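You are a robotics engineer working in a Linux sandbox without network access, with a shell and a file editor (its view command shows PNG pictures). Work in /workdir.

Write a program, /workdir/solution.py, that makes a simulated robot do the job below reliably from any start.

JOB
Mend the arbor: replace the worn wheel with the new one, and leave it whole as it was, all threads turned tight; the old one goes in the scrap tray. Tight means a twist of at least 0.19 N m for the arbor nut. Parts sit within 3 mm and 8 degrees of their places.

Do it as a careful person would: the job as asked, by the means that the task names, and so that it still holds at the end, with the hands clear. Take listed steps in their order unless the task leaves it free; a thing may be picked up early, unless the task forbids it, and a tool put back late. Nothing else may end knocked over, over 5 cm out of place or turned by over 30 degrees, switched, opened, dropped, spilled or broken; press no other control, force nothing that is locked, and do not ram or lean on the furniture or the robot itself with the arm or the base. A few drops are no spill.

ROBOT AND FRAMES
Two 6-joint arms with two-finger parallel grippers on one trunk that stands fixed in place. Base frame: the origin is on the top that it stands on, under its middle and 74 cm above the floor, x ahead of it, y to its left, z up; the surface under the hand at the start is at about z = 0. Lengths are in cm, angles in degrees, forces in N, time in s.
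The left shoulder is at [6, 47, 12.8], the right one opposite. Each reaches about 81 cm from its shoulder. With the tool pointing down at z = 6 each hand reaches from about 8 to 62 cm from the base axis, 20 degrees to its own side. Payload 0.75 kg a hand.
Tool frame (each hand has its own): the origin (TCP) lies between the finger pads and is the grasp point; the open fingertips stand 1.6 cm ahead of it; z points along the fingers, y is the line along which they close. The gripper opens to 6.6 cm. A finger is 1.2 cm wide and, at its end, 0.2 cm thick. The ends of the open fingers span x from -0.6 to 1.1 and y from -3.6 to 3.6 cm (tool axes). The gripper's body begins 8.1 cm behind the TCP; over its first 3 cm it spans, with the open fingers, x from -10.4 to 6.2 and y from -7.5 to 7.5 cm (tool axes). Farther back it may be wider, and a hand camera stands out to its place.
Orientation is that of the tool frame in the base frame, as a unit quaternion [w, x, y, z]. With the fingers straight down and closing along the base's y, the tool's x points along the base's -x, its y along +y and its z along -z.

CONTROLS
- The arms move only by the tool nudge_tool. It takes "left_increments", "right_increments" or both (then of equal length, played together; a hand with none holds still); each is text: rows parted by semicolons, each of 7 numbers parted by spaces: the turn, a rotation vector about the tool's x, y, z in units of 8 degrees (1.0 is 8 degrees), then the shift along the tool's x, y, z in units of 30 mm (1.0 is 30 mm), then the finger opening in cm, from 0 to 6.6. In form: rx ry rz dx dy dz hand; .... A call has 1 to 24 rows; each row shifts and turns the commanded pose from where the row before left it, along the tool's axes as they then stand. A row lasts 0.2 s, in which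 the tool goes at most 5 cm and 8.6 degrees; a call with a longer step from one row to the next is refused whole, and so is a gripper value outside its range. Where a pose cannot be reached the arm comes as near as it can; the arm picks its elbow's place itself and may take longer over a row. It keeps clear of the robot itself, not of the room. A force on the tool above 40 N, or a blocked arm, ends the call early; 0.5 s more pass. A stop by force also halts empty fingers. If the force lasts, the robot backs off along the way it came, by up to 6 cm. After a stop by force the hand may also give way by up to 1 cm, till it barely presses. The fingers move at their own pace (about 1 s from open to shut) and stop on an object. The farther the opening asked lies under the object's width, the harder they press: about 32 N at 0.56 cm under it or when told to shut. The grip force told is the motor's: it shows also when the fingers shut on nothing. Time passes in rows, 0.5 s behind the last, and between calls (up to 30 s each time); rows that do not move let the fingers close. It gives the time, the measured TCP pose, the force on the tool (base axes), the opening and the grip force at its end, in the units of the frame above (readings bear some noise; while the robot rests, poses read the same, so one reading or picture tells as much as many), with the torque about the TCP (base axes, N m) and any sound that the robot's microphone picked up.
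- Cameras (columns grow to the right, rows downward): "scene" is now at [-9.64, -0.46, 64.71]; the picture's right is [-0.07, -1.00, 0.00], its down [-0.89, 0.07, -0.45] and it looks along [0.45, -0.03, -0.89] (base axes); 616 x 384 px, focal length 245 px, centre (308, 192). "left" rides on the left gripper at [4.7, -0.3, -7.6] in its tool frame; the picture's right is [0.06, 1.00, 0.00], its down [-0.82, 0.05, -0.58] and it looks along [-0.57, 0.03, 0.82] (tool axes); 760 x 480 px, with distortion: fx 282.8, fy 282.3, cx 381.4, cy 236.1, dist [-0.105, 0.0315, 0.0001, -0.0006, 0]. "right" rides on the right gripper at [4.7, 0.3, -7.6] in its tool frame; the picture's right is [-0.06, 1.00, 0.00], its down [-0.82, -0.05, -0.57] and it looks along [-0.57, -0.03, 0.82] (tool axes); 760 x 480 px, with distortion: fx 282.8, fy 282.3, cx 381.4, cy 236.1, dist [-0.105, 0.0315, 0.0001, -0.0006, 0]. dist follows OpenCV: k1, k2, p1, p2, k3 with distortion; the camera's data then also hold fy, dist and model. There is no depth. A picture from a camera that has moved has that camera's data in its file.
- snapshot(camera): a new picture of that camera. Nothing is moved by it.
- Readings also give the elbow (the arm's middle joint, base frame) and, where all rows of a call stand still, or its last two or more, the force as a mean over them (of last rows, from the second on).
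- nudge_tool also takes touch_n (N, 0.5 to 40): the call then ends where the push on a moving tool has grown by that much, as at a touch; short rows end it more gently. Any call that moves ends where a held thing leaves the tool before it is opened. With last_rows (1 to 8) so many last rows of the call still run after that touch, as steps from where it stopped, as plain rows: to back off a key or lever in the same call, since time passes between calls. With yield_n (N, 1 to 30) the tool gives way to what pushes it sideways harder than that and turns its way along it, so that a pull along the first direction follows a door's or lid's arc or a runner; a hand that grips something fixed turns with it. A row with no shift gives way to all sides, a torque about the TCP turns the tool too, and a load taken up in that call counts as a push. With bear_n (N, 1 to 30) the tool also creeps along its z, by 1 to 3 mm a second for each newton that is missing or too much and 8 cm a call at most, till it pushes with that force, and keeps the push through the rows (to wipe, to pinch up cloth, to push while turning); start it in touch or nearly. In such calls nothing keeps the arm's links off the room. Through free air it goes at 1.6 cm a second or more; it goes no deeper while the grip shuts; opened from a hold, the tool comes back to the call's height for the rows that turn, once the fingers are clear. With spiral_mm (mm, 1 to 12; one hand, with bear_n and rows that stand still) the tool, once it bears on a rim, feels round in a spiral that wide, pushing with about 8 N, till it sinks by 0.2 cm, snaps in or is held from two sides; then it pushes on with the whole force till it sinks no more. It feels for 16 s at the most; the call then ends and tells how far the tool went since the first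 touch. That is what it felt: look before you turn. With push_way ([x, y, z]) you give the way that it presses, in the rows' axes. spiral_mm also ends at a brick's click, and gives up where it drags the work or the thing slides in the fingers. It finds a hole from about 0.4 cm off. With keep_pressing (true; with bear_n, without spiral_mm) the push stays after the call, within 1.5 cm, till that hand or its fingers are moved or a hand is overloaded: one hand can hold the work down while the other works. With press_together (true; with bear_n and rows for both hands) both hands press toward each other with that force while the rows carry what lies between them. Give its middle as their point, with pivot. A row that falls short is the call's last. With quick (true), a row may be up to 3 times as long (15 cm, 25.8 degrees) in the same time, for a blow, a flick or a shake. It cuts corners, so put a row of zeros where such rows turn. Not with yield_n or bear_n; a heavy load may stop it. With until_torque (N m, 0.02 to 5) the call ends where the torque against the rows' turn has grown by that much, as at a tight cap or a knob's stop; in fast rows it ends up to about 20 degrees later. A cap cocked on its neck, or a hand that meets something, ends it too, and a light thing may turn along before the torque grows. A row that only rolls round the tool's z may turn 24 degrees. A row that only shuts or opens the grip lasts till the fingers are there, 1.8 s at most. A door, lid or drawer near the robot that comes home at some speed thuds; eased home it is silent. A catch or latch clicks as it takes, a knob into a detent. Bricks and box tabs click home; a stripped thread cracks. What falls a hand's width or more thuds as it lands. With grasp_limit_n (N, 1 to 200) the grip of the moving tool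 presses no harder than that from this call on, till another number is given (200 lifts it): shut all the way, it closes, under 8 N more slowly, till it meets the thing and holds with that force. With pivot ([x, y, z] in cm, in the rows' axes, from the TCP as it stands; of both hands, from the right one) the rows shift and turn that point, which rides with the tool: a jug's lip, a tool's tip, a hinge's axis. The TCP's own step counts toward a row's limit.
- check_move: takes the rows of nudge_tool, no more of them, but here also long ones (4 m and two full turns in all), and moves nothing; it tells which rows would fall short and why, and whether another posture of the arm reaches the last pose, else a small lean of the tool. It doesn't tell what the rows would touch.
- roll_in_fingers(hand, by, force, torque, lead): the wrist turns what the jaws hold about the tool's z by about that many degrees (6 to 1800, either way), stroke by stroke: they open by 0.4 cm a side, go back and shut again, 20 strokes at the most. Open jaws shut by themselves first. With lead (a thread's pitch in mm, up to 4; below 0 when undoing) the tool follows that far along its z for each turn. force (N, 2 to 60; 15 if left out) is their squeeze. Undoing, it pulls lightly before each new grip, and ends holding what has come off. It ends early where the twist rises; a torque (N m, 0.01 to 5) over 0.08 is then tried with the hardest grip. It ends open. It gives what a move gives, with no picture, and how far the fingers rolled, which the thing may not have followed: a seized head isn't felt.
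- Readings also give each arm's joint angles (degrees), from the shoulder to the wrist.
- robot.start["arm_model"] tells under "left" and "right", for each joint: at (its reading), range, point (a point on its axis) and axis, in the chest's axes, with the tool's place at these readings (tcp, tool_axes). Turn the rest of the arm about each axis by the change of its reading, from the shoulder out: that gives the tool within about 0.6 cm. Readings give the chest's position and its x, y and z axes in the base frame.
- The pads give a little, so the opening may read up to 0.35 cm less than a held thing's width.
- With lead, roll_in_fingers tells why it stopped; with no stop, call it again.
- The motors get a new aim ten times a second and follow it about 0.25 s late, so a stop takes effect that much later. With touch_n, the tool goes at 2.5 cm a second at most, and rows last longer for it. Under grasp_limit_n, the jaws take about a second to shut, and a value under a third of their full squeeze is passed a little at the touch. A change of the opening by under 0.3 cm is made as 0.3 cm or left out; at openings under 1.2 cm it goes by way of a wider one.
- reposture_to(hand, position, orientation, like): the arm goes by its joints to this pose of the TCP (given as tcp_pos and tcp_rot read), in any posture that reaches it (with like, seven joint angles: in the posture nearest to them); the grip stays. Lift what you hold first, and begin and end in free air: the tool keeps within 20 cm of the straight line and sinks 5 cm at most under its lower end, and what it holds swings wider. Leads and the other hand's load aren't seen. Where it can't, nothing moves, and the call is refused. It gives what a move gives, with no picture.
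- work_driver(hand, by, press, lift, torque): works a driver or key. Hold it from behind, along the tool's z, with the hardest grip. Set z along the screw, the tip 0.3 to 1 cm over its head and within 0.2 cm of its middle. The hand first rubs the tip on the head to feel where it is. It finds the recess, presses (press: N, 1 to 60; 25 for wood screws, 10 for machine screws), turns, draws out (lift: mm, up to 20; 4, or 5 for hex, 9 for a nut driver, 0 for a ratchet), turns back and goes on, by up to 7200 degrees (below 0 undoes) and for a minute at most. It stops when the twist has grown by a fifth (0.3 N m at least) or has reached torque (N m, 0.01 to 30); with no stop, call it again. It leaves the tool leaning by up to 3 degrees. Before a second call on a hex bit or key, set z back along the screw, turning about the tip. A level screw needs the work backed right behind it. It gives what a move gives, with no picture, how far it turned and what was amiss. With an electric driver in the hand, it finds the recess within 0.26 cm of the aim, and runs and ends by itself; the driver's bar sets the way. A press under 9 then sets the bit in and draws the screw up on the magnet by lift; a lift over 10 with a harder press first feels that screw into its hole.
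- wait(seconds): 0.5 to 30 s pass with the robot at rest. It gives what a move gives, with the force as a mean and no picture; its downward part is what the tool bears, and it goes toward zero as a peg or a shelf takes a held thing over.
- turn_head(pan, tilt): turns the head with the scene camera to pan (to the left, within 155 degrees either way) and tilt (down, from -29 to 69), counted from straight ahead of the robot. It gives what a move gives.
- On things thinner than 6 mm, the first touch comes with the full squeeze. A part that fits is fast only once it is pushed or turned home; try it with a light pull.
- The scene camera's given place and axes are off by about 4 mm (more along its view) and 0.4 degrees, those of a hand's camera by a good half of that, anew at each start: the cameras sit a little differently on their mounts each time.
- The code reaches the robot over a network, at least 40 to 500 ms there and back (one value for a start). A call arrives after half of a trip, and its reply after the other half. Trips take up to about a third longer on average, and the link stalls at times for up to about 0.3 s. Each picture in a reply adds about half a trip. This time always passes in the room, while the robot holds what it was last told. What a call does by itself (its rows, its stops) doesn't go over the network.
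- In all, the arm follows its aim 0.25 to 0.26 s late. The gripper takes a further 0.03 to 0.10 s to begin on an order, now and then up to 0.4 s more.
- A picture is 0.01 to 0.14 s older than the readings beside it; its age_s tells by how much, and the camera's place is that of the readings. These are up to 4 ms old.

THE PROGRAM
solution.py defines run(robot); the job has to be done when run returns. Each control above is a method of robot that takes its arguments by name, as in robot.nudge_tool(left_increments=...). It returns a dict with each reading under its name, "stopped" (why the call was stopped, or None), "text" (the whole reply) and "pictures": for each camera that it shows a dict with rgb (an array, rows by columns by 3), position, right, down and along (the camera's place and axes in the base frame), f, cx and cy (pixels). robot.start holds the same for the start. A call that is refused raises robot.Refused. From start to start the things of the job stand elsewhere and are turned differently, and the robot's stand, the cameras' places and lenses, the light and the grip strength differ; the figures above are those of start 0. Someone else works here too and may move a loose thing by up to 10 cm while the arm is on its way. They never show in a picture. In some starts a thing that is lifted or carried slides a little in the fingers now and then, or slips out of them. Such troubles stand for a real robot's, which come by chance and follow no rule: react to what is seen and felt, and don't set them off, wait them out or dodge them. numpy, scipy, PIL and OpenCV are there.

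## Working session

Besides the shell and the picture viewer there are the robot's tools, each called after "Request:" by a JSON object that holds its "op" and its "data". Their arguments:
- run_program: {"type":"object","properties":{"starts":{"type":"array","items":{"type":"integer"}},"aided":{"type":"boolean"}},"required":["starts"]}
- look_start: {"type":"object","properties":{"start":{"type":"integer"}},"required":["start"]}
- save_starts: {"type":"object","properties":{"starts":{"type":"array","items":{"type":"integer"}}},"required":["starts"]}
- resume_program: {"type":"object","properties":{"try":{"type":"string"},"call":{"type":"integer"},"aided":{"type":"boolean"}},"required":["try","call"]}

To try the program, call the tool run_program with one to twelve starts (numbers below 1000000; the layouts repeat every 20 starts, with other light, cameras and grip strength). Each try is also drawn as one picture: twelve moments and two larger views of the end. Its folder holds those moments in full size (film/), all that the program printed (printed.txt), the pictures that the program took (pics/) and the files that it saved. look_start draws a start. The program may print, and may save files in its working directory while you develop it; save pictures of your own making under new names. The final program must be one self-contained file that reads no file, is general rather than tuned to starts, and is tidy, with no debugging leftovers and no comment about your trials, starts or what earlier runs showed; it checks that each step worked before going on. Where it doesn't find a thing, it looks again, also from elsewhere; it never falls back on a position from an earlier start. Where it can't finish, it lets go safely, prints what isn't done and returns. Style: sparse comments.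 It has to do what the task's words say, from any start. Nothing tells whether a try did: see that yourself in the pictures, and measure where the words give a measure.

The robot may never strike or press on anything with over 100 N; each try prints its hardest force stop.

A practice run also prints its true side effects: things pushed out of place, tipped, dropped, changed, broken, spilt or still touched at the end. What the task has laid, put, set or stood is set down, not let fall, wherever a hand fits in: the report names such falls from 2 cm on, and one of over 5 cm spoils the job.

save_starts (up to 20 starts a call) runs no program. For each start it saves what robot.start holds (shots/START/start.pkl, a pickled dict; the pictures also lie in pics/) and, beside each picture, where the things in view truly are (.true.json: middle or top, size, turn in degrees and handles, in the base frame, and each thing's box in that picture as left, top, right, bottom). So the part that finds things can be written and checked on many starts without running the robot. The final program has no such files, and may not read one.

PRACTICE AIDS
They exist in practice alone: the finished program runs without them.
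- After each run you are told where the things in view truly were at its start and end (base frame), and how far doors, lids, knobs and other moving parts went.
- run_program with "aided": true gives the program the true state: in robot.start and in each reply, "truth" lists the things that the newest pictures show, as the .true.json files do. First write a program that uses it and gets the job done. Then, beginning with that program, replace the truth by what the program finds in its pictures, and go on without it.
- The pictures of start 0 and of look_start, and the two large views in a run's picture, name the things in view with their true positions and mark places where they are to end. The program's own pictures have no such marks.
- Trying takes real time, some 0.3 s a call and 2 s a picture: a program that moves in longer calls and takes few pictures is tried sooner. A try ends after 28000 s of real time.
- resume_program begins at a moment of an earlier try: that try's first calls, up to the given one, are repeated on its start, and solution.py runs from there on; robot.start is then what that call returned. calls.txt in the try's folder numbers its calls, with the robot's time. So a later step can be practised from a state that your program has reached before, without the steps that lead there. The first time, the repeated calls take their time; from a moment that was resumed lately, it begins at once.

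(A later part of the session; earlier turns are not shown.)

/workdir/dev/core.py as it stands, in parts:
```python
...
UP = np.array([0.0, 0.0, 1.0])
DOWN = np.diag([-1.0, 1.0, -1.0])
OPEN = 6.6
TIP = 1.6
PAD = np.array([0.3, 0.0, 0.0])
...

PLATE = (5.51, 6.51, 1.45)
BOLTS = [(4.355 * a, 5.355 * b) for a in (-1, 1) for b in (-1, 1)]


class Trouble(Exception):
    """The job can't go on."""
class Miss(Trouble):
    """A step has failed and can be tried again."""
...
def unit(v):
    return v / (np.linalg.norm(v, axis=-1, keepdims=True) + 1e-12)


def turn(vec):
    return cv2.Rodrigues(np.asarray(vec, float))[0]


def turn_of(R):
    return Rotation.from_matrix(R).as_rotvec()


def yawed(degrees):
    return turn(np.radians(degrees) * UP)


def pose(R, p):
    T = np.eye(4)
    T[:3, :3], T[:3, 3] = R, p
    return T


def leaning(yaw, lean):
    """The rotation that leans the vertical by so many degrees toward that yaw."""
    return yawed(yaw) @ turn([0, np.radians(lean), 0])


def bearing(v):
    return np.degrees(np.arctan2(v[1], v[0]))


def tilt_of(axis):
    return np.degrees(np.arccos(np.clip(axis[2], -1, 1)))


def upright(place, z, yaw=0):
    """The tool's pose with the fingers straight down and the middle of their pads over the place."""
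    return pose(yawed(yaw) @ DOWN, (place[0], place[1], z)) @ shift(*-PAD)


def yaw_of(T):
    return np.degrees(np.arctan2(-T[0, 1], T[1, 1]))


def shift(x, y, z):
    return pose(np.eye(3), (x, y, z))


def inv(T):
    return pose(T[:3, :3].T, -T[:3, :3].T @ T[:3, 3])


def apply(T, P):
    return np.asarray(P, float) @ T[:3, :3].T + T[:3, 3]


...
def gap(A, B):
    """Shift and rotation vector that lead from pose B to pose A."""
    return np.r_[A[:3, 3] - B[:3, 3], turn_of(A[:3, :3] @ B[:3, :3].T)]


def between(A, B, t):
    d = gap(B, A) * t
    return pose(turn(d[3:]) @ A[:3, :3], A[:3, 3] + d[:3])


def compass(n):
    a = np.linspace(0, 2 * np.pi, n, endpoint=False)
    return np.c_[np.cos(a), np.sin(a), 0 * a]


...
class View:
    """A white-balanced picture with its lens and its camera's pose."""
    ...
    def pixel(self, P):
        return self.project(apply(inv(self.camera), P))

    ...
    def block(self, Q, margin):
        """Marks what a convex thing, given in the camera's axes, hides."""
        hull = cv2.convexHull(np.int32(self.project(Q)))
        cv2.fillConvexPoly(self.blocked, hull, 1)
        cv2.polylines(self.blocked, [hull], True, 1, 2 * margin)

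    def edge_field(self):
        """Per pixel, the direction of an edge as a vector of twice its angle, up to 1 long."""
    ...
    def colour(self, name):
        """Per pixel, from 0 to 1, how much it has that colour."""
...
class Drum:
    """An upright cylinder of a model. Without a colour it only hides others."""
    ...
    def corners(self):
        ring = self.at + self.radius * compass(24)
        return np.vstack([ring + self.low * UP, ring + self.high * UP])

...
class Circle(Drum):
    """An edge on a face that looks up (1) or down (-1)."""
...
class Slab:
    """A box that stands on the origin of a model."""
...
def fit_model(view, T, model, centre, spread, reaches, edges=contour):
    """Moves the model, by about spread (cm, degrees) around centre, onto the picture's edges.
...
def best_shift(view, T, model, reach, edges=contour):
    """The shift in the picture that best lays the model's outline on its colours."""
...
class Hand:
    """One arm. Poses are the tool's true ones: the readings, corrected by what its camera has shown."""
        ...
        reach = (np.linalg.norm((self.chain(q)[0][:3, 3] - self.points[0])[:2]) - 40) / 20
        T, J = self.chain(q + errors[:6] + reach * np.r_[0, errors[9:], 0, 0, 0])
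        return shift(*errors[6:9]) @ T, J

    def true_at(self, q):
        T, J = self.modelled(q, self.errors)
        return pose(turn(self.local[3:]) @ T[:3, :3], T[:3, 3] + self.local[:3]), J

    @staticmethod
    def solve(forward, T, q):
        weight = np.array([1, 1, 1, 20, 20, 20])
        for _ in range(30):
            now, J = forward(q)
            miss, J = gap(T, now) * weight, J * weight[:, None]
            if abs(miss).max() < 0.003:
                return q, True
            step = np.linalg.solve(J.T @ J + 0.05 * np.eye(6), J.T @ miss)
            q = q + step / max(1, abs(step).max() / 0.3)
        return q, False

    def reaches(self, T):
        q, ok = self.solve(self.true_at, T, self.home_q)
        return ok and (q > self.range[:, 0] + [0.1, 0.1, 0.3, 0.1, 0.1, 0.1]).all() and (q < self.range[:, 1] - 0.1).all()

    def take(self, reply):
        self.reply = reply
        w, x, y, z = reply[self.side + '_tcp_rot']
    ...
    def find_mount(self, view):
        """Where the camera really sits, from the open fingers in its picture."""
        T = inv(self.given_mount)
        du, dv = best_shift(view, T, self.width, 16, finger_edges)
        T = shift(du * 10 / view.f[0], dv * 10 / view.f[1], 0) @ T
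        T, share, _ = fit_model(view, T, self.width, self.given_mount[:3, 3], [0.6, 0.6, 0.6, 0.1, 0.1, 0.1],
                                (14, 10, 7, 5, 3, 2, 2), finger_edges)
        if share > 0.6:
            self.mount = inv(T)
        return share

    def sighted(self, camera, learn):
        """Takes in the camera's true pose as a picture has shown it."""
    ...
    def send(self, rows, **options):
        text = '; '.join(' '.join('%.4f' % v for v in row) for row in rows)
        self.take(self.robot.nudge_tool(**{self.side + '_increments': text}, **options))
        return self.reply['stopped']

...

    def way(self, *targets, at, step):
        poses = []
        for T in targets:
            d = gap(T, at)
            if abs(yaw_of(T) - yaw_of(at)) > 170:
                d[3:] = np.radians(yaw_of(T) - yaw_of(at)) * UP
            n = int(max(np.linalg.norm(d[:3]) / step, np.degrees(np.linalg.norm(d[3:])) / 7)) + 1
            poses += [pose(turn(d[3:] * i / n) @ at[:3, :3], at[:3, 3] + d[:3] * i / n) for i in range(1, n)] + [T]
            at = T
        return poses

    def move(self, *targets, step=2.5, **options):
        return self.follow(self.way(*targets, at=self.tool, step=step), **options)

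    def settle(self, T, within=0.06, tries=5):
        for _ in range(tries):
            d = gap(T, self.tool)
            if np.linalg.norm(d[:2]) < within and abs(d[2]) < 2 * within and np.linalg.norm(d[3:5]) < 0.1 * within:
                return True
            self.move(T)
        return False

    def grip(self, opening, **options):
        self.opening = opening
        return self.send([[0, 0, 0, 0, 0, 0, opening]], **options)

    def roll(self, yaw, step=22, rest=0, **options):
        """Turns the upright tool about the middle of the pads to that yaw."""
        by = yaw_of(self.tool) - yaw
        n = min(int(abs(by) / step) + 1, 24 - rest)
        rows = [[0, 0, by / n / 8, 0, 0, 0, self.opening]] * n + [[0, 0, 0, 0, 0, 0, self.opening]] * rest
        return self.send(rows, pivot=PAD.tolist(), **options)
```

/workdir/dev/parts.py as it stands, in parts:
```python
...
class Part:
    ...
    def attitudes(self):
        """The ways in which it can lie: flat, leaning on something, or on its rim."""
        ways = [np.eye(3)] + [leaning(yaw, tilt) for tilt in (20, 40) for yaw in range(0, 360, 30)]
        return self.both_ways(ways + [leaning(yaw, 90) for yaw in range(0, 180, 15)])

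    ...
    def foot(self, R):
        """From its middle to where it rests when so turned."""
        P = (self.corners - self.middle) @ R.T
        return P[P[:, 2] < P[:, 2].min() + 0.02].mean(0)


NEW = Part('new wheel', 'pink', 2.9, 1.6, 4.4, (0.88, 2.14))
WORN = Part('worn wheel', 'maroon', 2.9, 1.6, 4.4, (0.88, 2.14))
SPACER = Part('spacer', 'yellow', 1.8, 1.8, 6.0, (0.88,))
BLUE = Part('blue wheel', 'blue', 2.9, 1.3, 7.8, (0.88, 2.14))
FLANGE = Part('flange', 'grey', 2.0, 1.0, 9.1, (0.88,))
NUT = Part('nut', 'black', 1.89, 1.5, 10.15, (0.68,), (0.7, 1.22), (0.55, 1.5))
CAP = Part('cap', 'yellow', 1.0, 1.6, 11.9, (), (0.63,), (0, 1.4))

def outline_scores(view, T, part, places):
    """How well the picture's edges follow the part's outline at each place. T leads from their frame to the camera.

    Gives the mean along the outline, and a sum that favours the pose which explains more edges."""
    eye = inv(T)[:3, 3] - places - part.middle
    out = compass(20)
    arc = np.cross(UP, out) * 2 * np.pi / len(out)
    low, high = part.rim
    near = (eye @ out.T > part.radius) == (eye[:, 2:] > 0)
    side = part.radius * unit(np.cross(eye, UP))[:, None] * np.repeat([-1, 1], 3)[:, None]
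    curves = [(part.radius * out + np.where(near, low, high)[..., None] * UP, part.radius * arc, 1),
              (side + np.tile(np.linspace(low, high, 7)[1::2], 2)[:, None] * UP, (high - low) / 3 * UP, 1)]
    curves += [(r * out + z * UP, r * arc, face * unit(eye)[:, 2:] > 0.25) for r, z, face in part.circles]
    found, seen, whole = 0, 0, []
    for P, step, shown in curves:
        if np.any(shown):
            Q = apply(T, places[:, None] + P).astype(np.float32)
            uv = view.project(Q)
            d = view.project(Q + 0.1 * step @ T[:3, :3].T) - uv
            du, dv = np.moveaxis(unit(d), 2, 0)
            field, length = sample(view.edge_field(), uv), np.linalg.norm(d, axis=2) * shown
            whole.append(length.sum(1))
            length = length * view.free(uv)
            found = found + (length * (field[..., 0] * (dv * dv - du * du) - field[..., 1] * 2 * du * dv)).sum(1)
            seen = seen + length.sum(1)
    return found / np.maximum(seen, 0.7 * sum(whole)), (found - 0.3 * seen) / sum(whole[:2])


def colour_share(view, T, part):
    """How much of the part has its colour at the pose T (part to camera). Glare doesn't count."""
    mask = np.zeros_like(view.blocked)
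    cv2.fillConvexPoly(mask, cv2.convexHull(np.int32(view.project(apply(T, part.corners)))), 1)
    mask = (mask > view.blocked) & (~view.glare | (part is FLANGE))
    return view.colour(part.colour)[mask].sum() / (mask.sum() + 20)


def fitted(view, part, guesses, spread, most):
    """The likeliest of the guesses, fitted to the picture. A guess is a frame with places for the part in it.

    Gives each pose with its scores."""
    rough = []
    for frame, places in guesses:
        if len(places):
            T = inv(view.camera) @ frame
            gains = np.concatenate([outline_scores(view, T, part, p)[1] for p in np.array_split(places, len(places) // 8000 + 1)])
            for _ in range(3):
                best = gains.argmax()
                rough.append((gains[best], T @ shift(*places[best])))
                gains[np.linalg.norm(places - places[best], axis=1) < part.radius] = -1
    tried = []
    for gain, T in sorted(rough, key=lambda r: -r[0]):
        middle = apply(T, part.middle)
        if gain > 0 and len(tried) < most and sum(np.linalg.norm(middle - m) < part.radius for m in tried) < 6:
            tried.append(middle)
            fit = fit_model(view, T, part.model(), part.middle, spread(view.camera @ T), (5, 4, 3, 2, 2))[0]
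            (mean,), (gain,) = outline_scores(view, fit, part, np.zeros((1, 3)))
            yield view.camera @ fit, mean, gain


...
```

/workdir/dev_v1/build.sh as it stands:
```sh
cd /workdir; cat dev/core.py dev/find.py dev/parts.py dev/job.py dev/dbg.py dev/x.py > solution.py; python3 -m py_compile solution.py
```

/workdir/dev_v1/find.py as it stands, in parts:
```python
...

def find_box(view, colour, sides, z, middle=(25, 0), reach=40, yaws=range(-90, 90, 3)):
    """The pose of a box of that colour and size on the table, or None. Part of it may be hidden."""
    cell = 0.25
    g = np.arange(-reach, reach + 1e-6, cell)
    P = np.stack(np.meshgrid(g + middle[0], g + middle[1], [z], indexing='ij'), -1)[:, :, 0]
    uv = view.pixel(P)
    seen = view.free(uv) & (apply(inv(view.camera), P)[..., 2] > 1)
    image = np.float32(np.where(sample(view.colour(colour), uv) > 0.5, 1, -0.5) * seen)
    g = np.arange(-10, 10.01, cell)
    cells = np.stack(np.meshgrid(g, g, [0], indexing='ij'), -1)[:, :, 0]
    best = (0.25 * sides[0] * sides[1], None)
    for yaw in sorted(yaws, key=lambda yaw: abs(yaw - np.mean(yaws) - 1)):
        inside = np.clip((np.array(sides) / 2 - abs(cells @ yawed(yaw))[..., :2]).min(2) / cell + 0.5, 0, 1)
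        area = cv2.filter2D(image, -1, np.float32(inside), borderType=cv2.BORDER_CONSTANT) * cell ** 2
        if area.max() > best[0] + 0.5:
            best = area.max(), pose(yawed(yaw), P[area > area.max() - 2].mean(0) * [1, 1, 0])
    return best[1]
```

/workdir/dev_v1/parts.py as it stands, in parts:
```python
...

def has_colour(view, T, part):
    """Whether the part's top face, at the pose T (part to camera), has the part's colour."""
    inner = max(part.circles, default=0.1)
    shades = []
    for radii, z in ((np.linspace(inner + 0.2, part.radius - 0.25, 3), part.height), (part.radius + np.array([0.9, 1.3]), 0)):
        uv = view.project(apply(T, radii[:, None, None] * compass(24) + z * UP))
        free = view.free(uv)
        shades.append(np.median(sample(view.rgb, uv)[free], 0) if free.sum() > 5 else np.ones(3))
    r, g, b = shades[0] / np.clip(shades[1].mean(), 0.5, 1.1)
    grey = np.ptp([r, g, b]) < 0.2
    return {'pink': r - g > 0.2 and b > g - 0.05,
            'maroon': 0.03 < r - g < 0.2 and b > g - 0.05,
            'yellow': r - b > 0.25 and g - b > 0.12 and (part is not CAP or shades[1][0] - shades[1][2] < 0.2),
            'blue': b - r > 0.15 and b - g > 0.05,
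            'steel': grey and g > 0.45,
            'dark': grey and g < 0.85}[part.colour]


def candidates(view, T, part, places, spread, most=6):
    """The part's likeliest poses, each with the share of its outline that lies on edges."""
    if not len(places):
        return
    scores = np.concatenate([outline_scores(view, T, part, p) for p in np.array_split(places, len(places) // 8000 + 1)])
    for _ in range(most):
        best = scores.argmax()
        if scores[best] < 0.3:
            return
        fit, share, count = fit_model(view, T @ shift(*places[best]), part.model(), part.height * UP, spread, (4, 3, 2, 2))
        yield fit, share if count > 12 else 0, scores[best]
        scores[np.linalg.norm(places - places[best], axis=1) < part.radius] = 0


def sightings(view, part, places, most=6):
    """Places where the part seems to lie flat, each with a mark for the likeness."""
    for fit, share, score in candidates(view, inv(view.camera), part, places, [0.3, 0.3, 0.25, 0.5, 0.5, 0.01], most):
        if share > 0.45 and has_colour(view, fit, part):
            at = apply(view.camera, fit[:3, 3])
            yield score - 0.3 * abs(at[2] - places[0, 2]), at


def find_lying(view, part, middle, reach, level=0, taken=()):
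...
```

```bash
cd /workdir; pkill -f feat.py; python3 - <<'E'
import re
p='dev/core.py';s=open(p).read()
s=s.replace('''def between(A, B, t):
    d = gap(B, A) * t
    return pose(turn(d[3:]) @ A[:3, :3], A[:3, 3] + d[:3])
''','''def between(A, B, t):
    """A pose of the tool on its way from A to B, on which its yaw doesn't pass through 180 degrees."""
    a, b = yaw_of(A), yaw_of(B)
    Ra, Rb = yawed(-a) @ A[:3, :3], yawed(-b) @ B[:3, :3]
    return pose(yawed(a + t * (b - a)) @ turn(t * turn_of(Rb @ Ra.T)) @ Ra, A[:3, 3] + t * (B[:3, 3] - A[:3, 3]))
''')
a=s.index('    def way(self');b=s.index('    def move(self')
s=s[:a]+'''    @staticmethod
    def way(*targets, at, step):
        poses = []
        for T in targets:
            angle = max(np.degrees(np.linalg.norm(gap(T, at)[3:])), abs(yaw_of(T) - yaw_of(at)))
            n = int(max(np.linalg.norm(gap(T, at)[:3]) / step, angle / 7)) + 1
            poses += [between(at, T, i / n) for i in range(1, n + 1)]
            at = T
        return poses

'''+s[b:]
s=s.replace('''def upright(place, z, yaw=0):
    """The tool's pose with the fingers straight down and the middle of their pads over the place."""
    return pose(yawed(yaw) @ DOWN, (place[0], place[1], z)) @ shift(*-PAD)
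''','''def over(place, z, yaw=0, lean=0):
    """The tool's pose with the fingers down and the middle of their pads over the place."""
    return pose(leaning(yaw, lean) @ DOWN, (place[0], place[1], z)) @ shift(*-PAD)
''')
s=s.replace('''def inv(T):''','''def lifted(T, by):
    return shift(0, 0, by) @ T


def inv(T):''')
s=s.replace('''PLATE = (5.51, 6.51, 1.45)
BOLTS = [(4.355 * a, 5.355 * b) for a in (-1, 1) for b in (-1, 1)]
''','''PLATE = (5.51, 6.51, 1.45)
BOLTS = [(4.355 * a, 5.355 * b) for a in (-1, 1) for b in (-1, 1)]
SHOULDER, SHAFT_TOP = 9.9, 13.0
TRAY, TRAY_FLOOR = (6, 7, 2.8), 0.4
''')
open(p,'w').write(s)

p='dev/parts.py';s=open(p).read()
a=s.index('def fitted(')
s=s[:a]+'''def has_colour(view, T, part):
    return colour_share(view, inv(view.camera) @ T, part) > (0.15 if part.radius > 2.5 else 0.5)


def fitted(view, part, guesses, spread, most):
    """The likeliest of the guesses, fitted to the picture. A guess is an attitude with places for the part's middle.

    Gives each pose with a mark for the likeness."""
    rough = []
    for R, middles in guesses:
        if len(middles):
            T, places = inv(view.camera) @ pose(R, (0, 0, 0)), middles @ R - part.middle
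            gains = np.concatenate([outline_scores(view, T, part, p)[1] for p in np.array_split(places, len(places) // 8000 + 1)])
            for _ in range(3):
                best = gains.argmax()
                rough.append((gains[best], T @ shift(*places[best])))
                gains[np.linalg.norm(places - places[best], axis=1) < part.radius] = -1
    tried = []
    for gain, T in sorted(rough, key=lambda r: -r[0]):
        middle = apply(T, part.middle)
        if gain > 0 and len(tried) < most and sum(np.linalg.norm(middle - m) < part.radius for m in tried) < 8:
            tried.append(middle)
            fit = fit_model(view, T, part.model(), part.middle, spread(view.camera @ T), (5, 4, 3, 2, 2))[0]
            (mean,), (gain,) = outline_scores(view, fit, part, np.zeros((1, 3)))
            if mean > 0.45:
                yield mean + gain, view.camera @ fit


def likely_rays(view, part):
    """Directions, two pixels apart, near which there are edges and some of the part's colour."""
    size = 2 * int(0.75 * part.radius * view.f[0] / view.camera[2, 3]) + 9
    edges = cv2.blur(np.linalg.norm(view.edge_field(), axis=2), (5, 5)) > 0.25
    tinted = (cv2.blur(view.colour(part.colour), (3, 3)) > 0.5) | view.glare
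    near = [cv2.dilate(np.uint8(m > view.blocked), np.ones((size, size))) for m in (edges, tinted)]
    uv = 2.0 * np.argwhere((near[0] * near[1] > view.blocked)[::2, ::2])[:, ::-1]
    K = np.array([[view.f[0], 0, view.c[0]], [0, view.f[1], view.c[1]], [0, 0, 1]])
    flat = cv2.undistortPoints(np.vstack([uv, view.c])[:, None], K, view.dist)[:-1, 0]
    rays = unit(np.c_[flat, np.ones(len(flat))]) @ view.camera[:3, :3].T
    return rays[rays[:, 2] < -0.4]


def find_lying(view, part, attitudes, floor, allowed, most):
    """The poses in which the part seems to lie, with their marks, best first.

    Floor gives the level under points; allowed tells where the part's middle may be."""
    eye, rays, guesses, found = view.camera[:3, 3], likely_rays(view, part), [], []
    for level in (0, TRAY_FLOOR, PLATE[2]):
        for R in attitudes:
            foot = part.foot(R)
            P = eye + rays * (level - foot[2] - eye[2]) / rays[:, 2:]
            P = P[allowed(P)]
            guesses.append((R, P[floor(P + foot) == level]))

    def spread(T):
        return [0.3, 0.3, 0.3] + [0.5 if lies_flat(T) else 8] * 2 + [0.01]

    for mark, T in fitted(view, part, guesses, spread, most):
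        foot = part.rests_at(T)
        afloat = abs(foot[2] - floor(foot[None])[0])
        if afloat < 0.9:
            found.append((mark - 0.25 * afloat + 0.1 * (lies_flat(T) or abs(T[2, 2]) < 0.1), T))
    return sorted(found, key=lambda f: -f[0])


def find_held(view, part, expected):
    """The pose of the part between the fingers, near the expected one, or None. All is in the tool's frame."""
    middles = apply(expected, part.middle) + np.mgrid[-1.3:1.31:0.07, -0.1:0.11:0.1, -1.2:1.21:0.1].reshape(3, -1).T
    guesses = [(leaning(0, by) @ expected[:3, :3], middles) for by in (0, -12, 12, -24, 24)]
    found = [(mark - 0.2 * np.linalg.norm(T[:3, 2] - expected[:3, 2]), T)
             for mark, T in fitted(view, part, guesses, lambda T: [0.3, 0.1, 0.3, 0.5, 3, 0.01], 3)]
    return max(found, key=lambda f: f[0], default=(0, None))[1]
'''
s=s.replace('''        return P[P[:, 2] < P[:, 2].min() + 0.02].mean(0)
''','''        return P[P[:, 2] < P[:, 2].min() + 0.02].mean(0)

    def rests_at(self, T):
        return apply(T, self.middle) + self.foot(T[:3, :3])
''')
s=s.replace('''def outline_scores(''','''def lies_flat(T):
    return abs(T[2, 2]) > 0.985


def outline_scores(''')
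open(p,'w').write(s)
E
cat > dev/job.py <<'E'


# ---------------------------------------------------------------- the job

HOLD = 2.0
LEANS = (-50, 38)
PITCH = 0.175
THREAD = 1.15
STROKE = (-125, 85)
TIGHT = 0.44


def hand_points(opening):
    """Points on the gripper and the wrist, in the tool's frame."""
    points = [np.mgrid[-10.4:6.3:0.83, -7.5:7.6:1, -8.1:-8:1].reshape(3, -1).T, [(6.2, y, -6.8) for y in range(-2, 3)],
              np.mgrid[-10.4:6.3:16.6, -7.5:7.6:1.5, -11.1:-9:1.5].reshape(3, -1).T]
    points += [4.5 * compass(12) - z * UP for z in range(12, 25, 2)]
    for z in np.linspace(-5.5, TIP, 9):
        back, front, thick = [np.interp(z, (-5.5, -4, -2, TIP), v)
                              for v in ((-2.6, -2.1, -1.4, -0.6), (2.2, 2, 1.6, 1.1), (4.2, 4.2, 2, 0.3))]
        points.append([(x, side * (opening / 2 + y), z) for side in (-1, 1)
                       for x in np.linspace(back, front, 3) for y in np.linspace(0, thick, 3)])
    return np.vstack(points)


def opening_for(part):
    return min(2 * part.radius + 1.5, OPEN)


def slant_of(part, grasp):
    """By how many degrees the held part leans when the tool stands upright."""
    slant = np.degrees(np.arctan2(-grasp[0, 2], -grasp[2, 2]))
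    return slant if part.one_way else (slant + 90) % 180 - 90


def righting_lean(slant):
    """The tool's lean that sets a part with this slant down flat or, failing that, on its rim."""
    for end, slack in ((0, 22), (90, 8), (-90, 8)):
        lean = np.clip(end - slant, *LEANS)
        if abs(lean + slant - end) < slack:
            return lean
    return 0


class Job:
    def __init__(self, robot):
        self.robot = robot
        self.hand = Hand(robot, 'left')
        self.arbor = self.tray = None
        self.stack = [WORN, SPACER, BLUE, FLANGE, NUT, CAP]
        self.raised = {}
        self.loose = {}
        self.tumbled = set()
        self.cluttered = []
        self.part = self.grasp = None

    @property
    def axis(self):
        return self.arbor[:3, 3]

    @property
    def held(self):
        return self.hand.tool @ self.grasp

    def place_of(self, part):
        return apply(self.loose[part], part.middle)

    # ------------------------------------------------------------ room to move

    def floor(self, P):
        level = np.zeros(len(P))
        for T, half, z in ((self.arbor, PLATE[:2], PLATE[2]), (self.tray, TRAY[:2], TRAY_FLOOR)):
            level[(abs(apply(inv(T), P)[:, :2]) < half).all(1)] = z
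        return level

    def gaps(self, P, without=None):
        """How far the points keep from each thing that stands on the table."""
        drums = [(self.axis, 1.0, SHAFT_TOP), (self.axis, 3.3, 4.4), ((0, 0), 5.5, 3), ((0, 0), 3, 70),
                 (self.hand.points[0], 11, 4), (self.hand.points[0], 7, 20)]
        drums += [(self.axis, p.radius, self.raised.get(p, p.seat) + p.height) for p in self.stack if p is not without]
        drums += [(self.place_of(p), p.radius, apply(T, p.corners)[:, 2].max()) for p, T in self.loose.items() if p is not without]
        gaps = [np.maximum(np.linalg.norm(P[:, :2] - at[:2], axis=1) - r, P[:, 2] - top) for at, r, top in drums]
        for T, size, wall in ((self.arbor, PLATE, 99), (self.tray, TRAY, 0.4)):
            outside = (abs(apply(inv(T), P)[:, :2]) - size[:2]).max(1)
            gaps.append(np.max([outside, -outside - wall, P[:, 2] - size[2] - 0.2], 0))
        # The leaflet leans back behind the arbor and whatever lies on the table.
        front = max([self.axis[0] + 10] + [self.place_of(p)[0] + p.radius + 1 for p in self.loose])
        gaps.append(front + 0.6 * P[:, 2] - P[:, 0])
        return np.min(gaps, 1)

    def travel(self, target):
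        """Goes to the target, as high on the way as need be."""
        here, points = self.hand.tool, hand_points(2 * self.part.radius if self.part else self.hand.opening)
        if self.part:
            points = np.vstack([points, apply(self.grasp, np.vstack([self.part.corners, self.part.corners * (0.3, 0.3, 1)]))])
        poses, heights = [here] + self.hand.way(target, at=here, step=2), []
        for T in poses:
            P = apply(T, points)
            heights.append(next((z for z in np.arange(T[2, 3], 20, 0.5) if self.gaps(P + (z - T[2, 3]) * UP).min() > 1.2),
                                max(17, T[2, 3])))
        heights = maximum_filter1d(heights, 3) if len(poses) > 3 else np.array([max(heights)] * len(poses))
        heights = np.minimum(np.maximum.accumulate(heights), np.maximum.accumulate(heights[::-1])[::-1])
        stopped = self.hand.move(*[lifted(T, z - T[2, 3]) for T, z in zip(poses, heights)], target, step=3)
        self.check_hold()
        if stopped:
            raise Miss('the hand was stopped on its way')

    def check_hold(self):
        if self.part and self.hand.width < 2 * self.part.radius - 0.6:
            raise Miss('the %s left the fingers' % self.part.name)

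    # ------------------------------------------------------------ looking

    def scene(self):
        return View(self.robot.snapshot(camera='scene')['pictures']['scene'])

    def look(self):
        """A picture from the hand, in which what it holds is found anew and then masked."""
        view = self.hand.look()
        if self.part:
            self.check_hold()
            camera, view.camera = view.camera, self.hand.mount
            grasp = find_held(view, self.part, self.grasp)
            self.grasp, view.camera = self.grasp if grasp is None else grasp, camera
            view.block(apply(inv(camera) @ self.held, self.part.corners), 4)
        return view

    def arbor_model(self):
        model = [Slab('green', *PLATE)] + [Drum('bolt', 0.47, 1.45, 1.7, at) for at in BOLTS]
        model += [Drum(None, 2, 3.4, 4.4), Drum('steel', 0.8, 4.4, SHOULDER - 0.2), Drum(None, 0.6, SHOULDER, SHAFT_TOP - 0.1)]
        for part in self.stack:
            z = self.raised.get(part, part.seat)
            model += part.model(z) if part in (self.stack[-1], BLUE) and z == part.seat else [Drum(None, part.radius, z, z + part.height)]
        if CAP not in self.stack:
            model.append(Circle(0.52, SHAFT_TOP))
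        return model

    def sight_arbor(self, learn=False):
        view = self.look()
        T, share, _ = fit_model(view, inv(view.camera) @ self.arbor, self.arbor_model(), 6 * UP,
                                [0.5, 0.5, 0.5, 1, 1, 1], (10, 7, 5, 3, 2, 2))
        if share > 0.45:
            view.camera = self.arbor @ inv(T)
            self.hand.sighted(view.camera, learn)
        return view

    def overviews(self):
        yield self.scene()
        for place, pan in (((22, 34), 0), ((30, 38), 20)):
            self.hand.move(over(place, 28))
            self.robot.turn_head(pan=pan, tilt=60)
            yield self.scene()
        self.hand.move(over((26, 4), 28))
        yield self.hand.look()

    def first_sight(self):
        """Finds the camera's mount and, from a rough guess, the arbor. Tells whether both were seen."""
        hand = self.hand
        if not hand.find_mount(hand.look()):
            return False
        view = hand.look()
        model = [Slab('green', *PLATE)] + [Drum('bolt', 0.47, 1.45, 1.7, at) for at in BOLTS] + [
            Drum({BLUE: 'blue', CAP: 'yellow'}.get(p), p.radius, p.seat + p.rim[0], p.seat + p.rim[1]) for p in self.stack]
        T = inv(view.camera) @ self.arbor
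        du, dv = best_shift(view, T, model, 60)
        T = pose(turn([-dv / view.f[1], du / view.f[0], 0]), (0, 0, 0)) @ T
        T, share, _ = fit_model(view, T, model, 6 * UP, [2, 2, 2, 6, 6, 6], (16, 14, 10, 7, 5, 4, 3, 2, 2))
        if share > 0.5:
            hand.sighted(self.arbor @ inv(T), True)
        return share > 0.5

    def survey(self):
        """Finds arbor, tray and new wheel, and learns how the arm's readings differ from its true pose."""
        hand, other = self.hand, Hand(self.robot, 'right')
        other.move(over((24, -36), other.tool[2, 3]))
        for view in self.overviews():
            self.arbor = find_box(view, 'green', PLATE[:2], 1.0)
            self.tray = find_box(view, 'red', TRAY[:2], 1.6)
            if self.arbor is not None and self.tray is not None:
                break
        else:
            raise Trouble('the arbor or the tray is not found')
        for T in self.spot(view, NEW, self.axis, 45)[:1]:
            self.loose[NEW] = T
        for x, y, z in ((0, 0, 21), (2, 3, 23), (-3, -2, 22), (4, 0, 25)):
            hand.move(over(self.axis + (x, y, 0), z))
            if self.first_sight():
                break
        else:
            raise Trouble('the arbor is not seen from the hand')
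        for x, y, z in ((3, 9, 18), (-5, 3, 18), (0, 0, 16.5)):
            hand.move(over(self.axis + (x, y, 0), z))
            self.sight_arbor(True)

    def height_on_shaft(self, view, part):
        """The height of the part's underside if it is seen on the shaft, else None."""
        middles = self.axis + part.middle + np.arange(part.seat - 0.2, SHAFT_TOP + 0.1, 0.05)[:, None] * UP
        guesses = [(R, middles) for R in [np.eye(3)] + [leaning(yaw, 15) for yaw in range(0, 360, 45)]]
        found = [(mark + 0.15 * lies_flat(T), apply(T, part.middle)[2] - part.middle[2])
                 for mark, T in fitted(view, part, guesses, lambda T: [0.06, 0.06, 0.2, 2, 2, 0.01], 4)
                 if mark > 1.0 and has_colour(view, T, part)]
        return max(found, default=(0, None))[1]

    def refresh(self, view, part):
        """Tells whether the loose part is seen where it is thought to lie, and corrects its pose."""
        near, tumbled = self.place_of(part), part in self.tumbled
        found = find_lying(view, part, part.attitudes() if tumbled else [np.eye(3)], self.floor,
                           lambda P: np.linalg.norm((P - near)[:, :2], axis=1) < 2.5, 8 if tumbled else 1)
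        for mark, T in found:
            if mark > 1.1 and (has_colour(view, T, part) or not tumbled):
                self.loose[part] = T
                return True
        return False

    def spot(self, view, part, near, reach):
        """Poses, best first, in which the part may lie within reach of a place. Masks all known things."""
        known = [apply(self.arbor, Drum(None, *d).corners()) for d in ((2.1, 3.4, 4.4), (0.8, 4.4, SHAFT_TOP))]
        known += [self.axis + p.seat * UP + p.corners for p in self.stack]
        for other in list(self.loose):
            if other is not part and view.free(view.pixel(self.place_of(other))):
                self.refresh(view, other)
                known.append(apply(self.loose[other], other.corners))
        for P in known:
            view.block(apply(inv(view.camera), P), 3)

        def allowed(P):
            far = [np.linalg.norm(P[:, :2] - at[:2], axis=1) for at in (near, self.axis, (0, 0), self.hand.points[0])]
            return (far[0] < reach) & (far[1] > 3) & (far[2] > 5.5) & (far[3] > 9) & (P[:, 0] < self.axis[0] + 16)

        poses = []
        for mark, T in find_lying(view, part, part.attitudes() if part in self.tumbled else [np.eye(3)], self.floor, allowed, 20):
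            if mark > 0.9 and has_colour(view, T, part) and all(np.linalg.norm(gap(T, U)[:3]) > 3 for U in poses):
                poses.append(T)
        return poses

    def lookouts(self, near):
        """Poses from which to search: first around the given place, then all over the table."""
        places = np.mgrid[4:37:11, -18:75:18].reshape(2, -1).T
        places = sorted(places, key=lambda p: np.linalg.norm(p - near[:2]))
        views = [(near, 19, yaw) for yaw in (0, -90, 75)] + [(p, 22, yaw) for yaw in (0, -110) for p in places]
        for place, z, yaw in views:
            T = over(place, z, yaw)
            if self.hand.reaches(T) and self.gaps(apply(T, hand_points(OPEN))).min() > 2:
                yield T

    def search(self, part, near):
        """Looks for a loose part till the hand hovers over it. Gives the pose in which to take it."""
        for lookout in self.lookouts(near):
            self.loose.pop(part, None)
            self.travel(lookout)
            for T in self.spot(self.look(), part, lookout[:3, 3], 32)[:2]:
                self.loose[part] = T
                target = self.approach(part)
                if target is not None:
                    return target
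            self.tumbled.add(part)
        raise Trouble('the %s is not found' % part.name)

    # ------------------------------------------------------------ taking

    def close_on(self, part, grasp=pose(DOWN, PAD + HOLD * UP)):
        self.hand.grip(max(2 * part.radius - 0.8, 0))
        if abs(self.hand.width - 2 * part.radius + 0.1) > 0.35:
            raise Miss('the fingers did not close on the %s' % part.name)
        self.part, self.grasp = part, grasp

    def tips_clear(self, tool, opening, by):
        """The pose, lifted till the fingertips stand so far over the floor."""
        tips = apply(tool, [(x, y, TIP) for x in (-0.6, 1.1) for y in (-opening / 2 - 0.3, 0, opening / 2 + 0.3)])
        return lifted(tool, max(0, (self.floor(tips) + by - tips[:, 2]).max()))

    def grasp_pose(self, part, yaw, lean):
        """The tool's pose for taking a loose part by its rim. On a tilted part, the yaw is set across its axis."""
        T = self.loose[part]
        if not lies_flat(T):
            yaw += (bearing(T[:3, 2]) - yaw + 90) % 180 - 90
        foot = part.rests_at(T)
        tool = over(self.place_of(part), self.place_of(part)[2], yaw, lean) @ shift(0, 0, -1)
        return self.tips_clear(tool, opening_for(part), HOLD - TIP + foot[2] - self.floor(foot[None])[0])

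    def best_grasp(self, part):
        """The yaw and lean that leave the most room and best serve to set the part right, or None."""
        points, choices = hand_points(opening_for(part)), []
        for yaw in range(-165, 166, 15) if lies_flat(self.loose[part]) else (-90, 90):
            for lean in (0, 12, 24, 31, LEANS[1], -12, -24):
                tool = self.grasp_pose(part, yaw, lean)
                slant = slant_of(part, inv(tool) @ self.loose[part])
                left = abs(slant + righting_lean(slant))
                gaps = self.gaps(apply(tool, points), part)
                cost = (np.maximum(2 - gaps, 0) ** 2).sum() / 3 + 10 * np.maximum(-gaps, 0).sum()
                cost += left / 30 + (abs(slant) > 8) + abs(lean) / 60 + abs(yaw_of(tool)) / 200
                choices.append((cost, yaw_of(tool), lean))
        for cost, yaw, lean in sorted(choices):
            tool = self.grasp_pose(part, yaw, lean)
            if cost < 20 and all(self.hand.reaches(T) for T in (tool, tool @ shift(0, 0, -7), lifted(tool, 10))):
                return yaw, lean
        return None

    def hover(self, part, target, room):
        """The pose back along the fingers at which they stand so far clear of the loose part."""
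        return target @ shift(0, 0, apply(inv(target) @ self.loose[part], part.corners)[:, 2].min() - TIP - room)

    def approach(self, part):
        """Hovers over a loose part, following it if it has moved. Gives the pose in which to take it, or None."""
        for _ in range(6):
            way = self.best_grasp(part)
            if way is None:
                return None
            for room, slack in ((5.5, 1.5), (1.2, 0.8)):
                before, T = self.place_of(part), self.loose[part]
                self.travel(self.hover(part, self.grasp_pose(part, *way), room))
                view = self.look()
                if not self.refresh(view, part):
                    found = self.spot(view, part, before, 13)
                    if not found:
                        return None
                    self.loose[part] = found[0]
                    break
                if np.linalg.norm(self.place_of(part) - before) > slack or abs(slant_of(part, DOWN @ (inv(T) @ self.loose[part])[:3, :3])) > 15:
                    break
            else:
                return self.grasp_pose(part, *way)
        return None

    def pick(self, part):
        hand, near = self.hand, self.place_of(part) if part in self.loose else self.axis + (0, 14, 0)
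        hand.opening = opening_for(part)
        target = self.approach(part) if part in self.loose else None
        if target is None:
            target = self.search(part, near)
        hand.settle(self.hover(part, target, 0.7), 0.08)
        if hand.move(target, step=0.4, touch_n=12) and hand.move(target, step=0.3, touch_n=15):
            if apply(inv(target), hand.tool[:3, 3])[2] < -0.6:
                raise Miss('the fingers came down on the %s' % part.name)
            hand.move(lifted(hand.tool, 0.15))
        grasp = inv(hand.tool) @ self.loose[part]
        self.close_on(part, shift(0, -apply(grasp, part.middle)[1], 0) @ grasp)
        del self.loose[part]
        hand.move(lifted(target, 3.5), step=1)
        self.check_hold()

    def holds_well(self):
        middle = apply(self.grasp, self.part.middle)
        return abs(slant_of(self.part, self.grasp)) < 10 and abs(middle[0] - PAD[0]) < 0.9 and 0 < middle[2] < 2

    def fetch(self, part):
        """Picks a loose part up, setting it down and taking it anew till it is held the right way up."""
        for _ in range(5):
            self.pick(part)
            if part in self.tumbled:
                self.look()
            if self.holds_well():
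                self.tumbled.discard(part)
                return
            self.park()
        raise Trouble('the %s can not be set right' % part.name)

    def reach_down(self, part, z):
        """Brings the open fingers down around a part on the shaft."""
        hand = self.hand
        hand.opening = opening_for(part)
        self.travel(over(self.axis, max(16.5, z + part.height + 2.6)))
        self.sight_arbor()
        hand.move(over(self.axis, z + part.height + 2.6))
        self.sight_arbor()
        hand.settle(over(self.axis, z + part.height + 2.3), 0.08)
        for touch in (15, 20):
            hand.move(over(self.axis, z + HOLD), step=0.5, touch_n=touch)
            if hand.tool[2, 3] < z + HOLD + 0.7:
                hand.settle(over(self.axis, z + HOLD), 0.08)
                return
        raise Miss('the fingers came down on the %s' % part.name)

    def draw_off(self, force):
        """Lifts the held part off the shaft."""
        hand, part = self.hand, self.part
        for _ in range(4):
            stopped = hand.move(over(self.axis, SHAFT_TOP + 1.3 + HOLD, yaw_of(hand.tool)), step=0.7, touch_n=force)
            self.check_hold()
            if not stopped or hand.tool[2, 3] > SHAFT_TOP + 0.8 + HOLD:
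                self.stack.remove(part)
                self.raised.pop(part, None)
                return
        raise Miss('the %s sticks on the shaft' % part.name)

    def regrip_nut(self, z, yaw):
        hand = self.hand
        self.part = None
        hand.grip(opening_for(NUT))
        hand.roll(yaw)
        hand.settle(over(self.axis, z + HOLD, yaw), 0.13, 3)
        self.close_on(NUT)

    def nut_lifts(self):
        """Tells whether the held nut follows a light pull."""
        start = self.hand.tool[2, 3]
        for rise, least in ((0.5, 0.28), (1.2, 0.8)):
            self.hand.move(over(self.axis, start + rise, STROKE[1]), step=0.2, touch_n=12)
            self.check_hold()
            if self.hand.tool[2, 3] < start + least:
                return False
        return True

    def undo_nut(self, z):
        hand, free = self.hand, NUT.seat + THREAD
        while z < free + 1.5 * THREAD:
            self.regrip_nut(min(z, free), STROKE[0])
            hand.roll(STROKE[1], 22 if z > NUT.seat + 0.05 else 9)
            self.check_hold()
            z += PITCH * (STROKE[1] - STROKE[0]) / 360
            if z > free + 0.05 and self.nut_lifts():
                return
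        raise Trouble('the nut does not come off')

    def take_off(self, part):
        z = self.raised.get(part, part.seat)
        self.reach_down(part, z)
        if part is NUT and z < NUT.seat + THREAD + 0.5:
            self.undo_nut(z)
        else:
            self.close_on(part)
        self.draw_off(32 if part is CAP else 15)

    # ------------------------------------------------------------ setting down

    def let_go(self, back):
        part, self.part = self.part, None
        self.hand.grip(opening_for(part))
        self.hand.move(self.hand.tool @ shift(0, 0, -back), step=1.5)

    def resting(self, place, yaw, lean):
        """The tool's pose, so turned, at which the held part comes to rest on the place."""
        R = pose(leaning(yaw, lean) @ DOWN, (0, 0, 0))
        middle, foot = apply(R @ self.grasp, self.part.middle), self.part.rests_at(R @ self.grasp)
        tool = shift(place[0] - middle[0], place[1] - middle[1], self.floor(place[None])[0] - foot[2]) @ R
        return self.tips_clear(tool, 2 * self.part.radius, 0.1)

    def settled(self, T):
        """The pose into which the held part falls when it is let go at the pose T."""
        part = self.part
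        R = leaning(bearing(T[:3, 2]), round(tilt_of(T[:3, 2]) / 90) * 90 % (360 if part.one_way else 180))
        middle = apply(T, part.middle)
        middle[2] = self.floor(middle[None])[0] - part.foot(R)[2]
        return pose(R, middle - R @ part.middle)

    def set_down(self, place, yaw, lean):
        hand, part = self.hand, self.part
        self.travel(lifted(self.resting(place, yaw, lean), 3))
        self.look()
        target = self.resting(place, yaw, lean)
        hand.move(lifted(target, 1.0), step=1.5, touch_n=15)
        for touch in (9, 13, 17, 21):
            self.check_hold()
            hand.move(lifted(target, -0.4), step=0.2, touch_n=touch)
            if hand.tool[2, 3] < target[2, 3] + 0.4:
                break
        self.check_hold()
        if hand.tool[2, 3] > target[2, 3] + 0.8:
            self.cluttered.append(place)
            raise Miss('something lies under the %s' % part.name)
        self.loose[part] = self.settled(self.held)
        if tilt_of(self.held[:3, 2]) > 10:
            self.tumbled.add(part)
        self.let_go(4.5)

    def free_place(self, lean):
        """A place and yaw with room to set the held part down at this lean and to take it up again."""
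        part, points = self.part, hand_points(opening_for(self.part))
        ring = part.radius * compass(16) - 5 * UP
        places = np.mgrid[-25:7:1.5, 10:50:1.5, 0:1].reshape(3, -1).T + self.axis
        places = [p for p in sorted(places, key=lambda p: np.linalg.norm(p - self.axis))
                  if p[0] > 0 and all(np.linalg.norm(p - at) > 7 for at in self.cluttered)]
        for room in (1.5, 0.7):
            for place in (p for p in places if self.gaps(p + ring).min() > 2 * room):
                for yaw in (0,) if abs(lean) < 10 and lies_flat(self.grasp) and self.grasp[2, 2] < 0 else (0, -90, -45, 45, -135, 90):
                    tool = self.resting(place, yaw, lean)
                    after = self.settled(tool @ self.grasp)
                    again = over(place, HOLD, yaw if lies_flat(after) else bearing(after[:3, 2]), LEANS[1] * (after[2, 2] < 0.5))
                    if (all(self.gaps(apply(T, points)).min() > room for T in (tool, again)) and abs(yaw_of(again)) < 170
                            and all(self.hand.reaches(lifted(T, z)) for T in (tool, again) for z in (0, 10))):
                        return place, yaw
        raise Trouble('there is no room for the %s' % part.name)

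    def park(self):
        slant = slant_of(self.part, self.grasp)
        lean = righting_lean(slant) if abs(slant) > 3 else 0
        self.set_down(*self.free_place(lean), lean)

    def sight_tray(self):
        """Looks at the tray from its near side, where the held wheel doesn't hide its rim."""
        for _ in range(4):
            middle = self.tray[:3, 3]
            home = unit((self.hand.points[0] - middle) * [1, 1, 0])
            back = next((d for d in range(8, 30) if self.hand.reaches(over(middle + d * home, 17, bearing(-home)))), 30)
            self.travel(over(middle + back * home, 11, bearing(-home)))
            yaws = np.degrees(turn_of(self.tray[:3, :3])[2]) + np.arange(-30, 31, 3)
            seen = find_box(self.look(), 'red', TRAY[:2], 1.6, middle, 22, yaws)
            if seen is None:
                seen = find_box(self.scene(), 'red', TRAY[:2], 1.6)
            if seen is not None:
                self.tray = seen
                if np.linalg.norm(seen[:3, 3] - middle) < 2:
                    return
        raise Trouble('the tray is not found')

    def tray_place(self):
        """Place, yaw and lean for setting the wheel down in the tray, leaning as little as the reach allows."""
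        middle = self.tray[:3, 3]
        home = self.tray[:3, 1] * np.sign(self.tray[:3, 1] @ (self.hand.points[0] - middle))
        for lean in range(0, 31, 3):
            for offset in np.arange(0, min(lean / 4, 2.4) + 0.01, 0.6):
                way = middle + offset * home, bearing(-home), -lean
                if all(self.hand.reaches(shift(*(z * UP - 0.5 * home)) @ self.resting(*way)) for z in (0, 6)):
                    return way
        raise Trouble('the tray is out of reach')

    def in_tray(self, part):
        return part in self.loose and self.floor(self.place_of(part)[None])[0] == TRAY_FLOOR

    def scrap(self):
        self.sight_tray()
        self.set_down(*self.tray_place())
        self.tumbled.discard(WORN)
        view = self.look()
        if not self.refresh(view, WORN):
            self.loose.update({WORN: T for T in self.spot(view, WORN, self.place_of(WORN), 13)[:1]})
        if not self.in_tray(WORN):
            raise Miss('the worn wheel does not lie in the tray')

    # ------------------------------------------------------------ putting on

    def over_shaft(self, z):
        """The tool's pose that has the held part's underside on the axis at that height."""
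        slant = slant_of(self.part, self.grasp)
        R = leaning(0, -slant * (abs(slant) > 2.5)) @ DOWN
        return pose(R, self.axis + z * UP - R @ self.grasp[:3, 3])

    def slide_on(self, rest):
        """Leads the held part over the end of the shaft."""
        hand, part = self.hand, self.part
        self.travel(self.over_shaft(SHAFT_TOP + 1.5))
        self.sight_arbor()
        if not self.holds_well():
            self.park()
            raise Miss('the %s has slid in the fingers' % part.name)
        hand.settle(self.over_shaft(SHAFT_TOP + 0.5), 0.05)
        for _ in range(4):
            self.check_hold()
            hand.move(self.over_shaft(max(self.held[2, 3] - 1.6, rest - 0.3)), step=0.2, touch_n=8)
            self.check_hold()
            if self.held[2, 3] < SHAFT_TOP - 0.4:
                return
            hand.send([[0, 0, 0, 0, 0, 0, hand.opening]] * 2, bear_n=8, spiral_mm=4)
        raise Miss('the %s does not find the shaft' % part.name)

    def slide_down(self, rest):
        for touch in (10, 10, 13, 16, 19):
            if self.held[2, 3] < rest + 0.25:
                return
            self.hand.move(self.over_shaft(rest - 0.3), step=0.4, touch_n=touch)
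            self.check_hold()
        if self.held[2, 3] > rest + 0.6:
            raise Miss('the %s sticks on the shaft' % self.part.name)

    def turn_home(self):
        """Turns the nut on in small steps to the end of the stroke. Tells whether it has come tight."""
        hand, twists = self.hand, []
        while yaw_of(hand.tool) > STROKE[0] + 2:
            hand.roll(yaw_of(hand.tool) - 3.6, rest=2)
            self.check_hold()
            twists.append(hand.reply['left_torque'][2])
            if twists[-1] > TIGHT or sum(t > 0.6 * TIGHT for t in twists) > 12:
                return True
            if len(twists) > 2 and max(twists[-3:]) < 0.1:
                break
        return False

    def do_up_nut(self, z):
        hand, turned = self.hand, 0
        while turned < 360 * 2.2 * THREAD / PITCH:
            self.regrip_nut(max(z - PITCH * turned / 360, NUT.seat), STROKE[1])
            if turned < 400:
                hand.move(lifted(hand.tool, -0.15))
            for _ in range(4):
                stopped = hand.roll(STROKE[0], 15, until_torque=0.15)
                self.check_hold()
                if not stopped and hand.reply['left_torque'][2] < 0.15:
                    break
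                if self.turn_home():
                    return
            turned += STROKE[1] - STROKE[0]
        raise Miss('the nut does not come tight')

    def press_cap(self):
        for touch in (28, 33):
            self.hand.move(self.over_shaft(CAP.seat - 2.2), step=0.15, touch_n=touch)
            if 'snap' in self.hand.reply['text']:
                return
            self.check_hold()

    def put_on(self, part):
        rest = part.seat + {NUT: THREAD, CAP: 0.6}.get(part, 0)
        self.slide_on(rest)
        self.slide_down(rest)
        if part is NUT:
            self.do_up_nut(rest)
        if part is CAP:
            self.press_cap()
        self.let_go(2.5)
        self.stack.append(part)
        for z in (self.hand.tool[2, 3], 16.5):
            self.hand.move(over(self.axis, z))
            seen = self.height_on_shaft(self.sight_arbor(), part)
            if seen is not None and seen < part.seat + 0.35:
                return
        raise Miss('the %s is not seen in its place' % part.name)

    # ------------------------------------------------------------ the whole

    def recover(self, part):
        """Finds out where the part is after a step has failed."""
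        hand = self.hand
        if self.part and hand.width > 2 * part.radius - 0.6:
            if np.linalg.norm(self.held[:2, 3] - self.axis[:2]) < 1.5 and self.held[2, 3] < SHAFT_TOP:
                self.part = None
            else:
                hand.move(lifted(hand.tool, 2), step=0.7, touch_n=20)
                return
        if part in self.loose:
            hand.grip(opening_for(part))
            hand.move(hand.tool @ shift(0, 0, -4), step=1.5)
            return
        last, self.part = hand.tool[:3, 3], None
        self.stack = [p for p in self.stack if p is not part]
        hand.grip(OPEN)
        if np.linalg.norm(last[:2] - self.axis[:2]) < 6 and last[2] > 6:
            hand.move(lifted(hand.tool, max(17 - last[2], 0)), step=1.5)
            for yaw in (0, -60):
                self.travel(over(self.axis, 17, yaw))
                z = self.height_on_shaft(self.sight_arbor(), part)
                if z is not None:
                    self.stack.append(part)
                    self.raised[part] = z if z > part.seat + 0.25 else part.seat
                    return
        self.tumbled.add(part)
        self.search(part, last)

    def bring(self, part, deliver):
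        lost = False
        for _ in range(8):
            try:
                if lost:
                    self.recover(part)
                if self.part is None:
                    (self.take_off if part in self.stack else self.fetch)(part)
                return deliver()
            except Miss as miss:
                print('%s; trying again' % miss)
                lost = True
        raise Trouble('the %s could not be moved' % part.name)

    def steps(self):
        steps = [('find the arbor', self.survey)]
        steps += [('take the %s off' % p.name, partial(self.bring, p, self.park)) for p in (CAP, NUT, FLANGE, BLUE, SPACER)]
        steps += [('put the worn wheel in the tray', partial(self.bring, WORN, self.scrap))]
        return steps + [('put the %s on' % p.name, partial(self.bring, p, partial(self.put_on, p)))
                        for p in (NEW, SPACER, BLUE, FLANGE, NUT, CAP)]
E
python3 - <<'E'
p='/workdir/dev/find.py';s=open(p).read()
s=s.replace('def find_box(view, colour, sides, z,','def find_box(view, colour, half, z,').replace('"""The pose of a box of that colour and size','"""The pose of a box of that colour and half size')
s=s.replace('best = (0.25 * sides[0] * sides[1], None)','best = (half[0] * half[1], None)').replace('np.array(sides) / 2 - abs','half - abs')
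open(p,'w').write(s)
p='/workdir/dev/core.py';s=open(p).read()
s=s.replace('''        if share > 0.6:
            self.mount = inv(T)
        return share
''','''        if share > 0.6:
            self.mount = inv(T)
        return share > 0.6
''').replace('''"""Where the camera really sits, from the open fingers in its picture."""''','''"""Finds where the camera really sits, from the open fingers in its picture. Tells whether that worked."""''')
open(p,'w').write(s)
E
grep -n "upright" dev/core.py dev/parts.py dev/job.py dev/find.py
```

```text
dev/core.py:203:    """An upright cylinder of a model. Without a colour it only hides others."""
dev/core.py:537:        """Turns the upright tool about the middle of the pads to that yaw."""
dev/job.py:31:    """By how many degrees the held part leans when the tool stands upright."""
```

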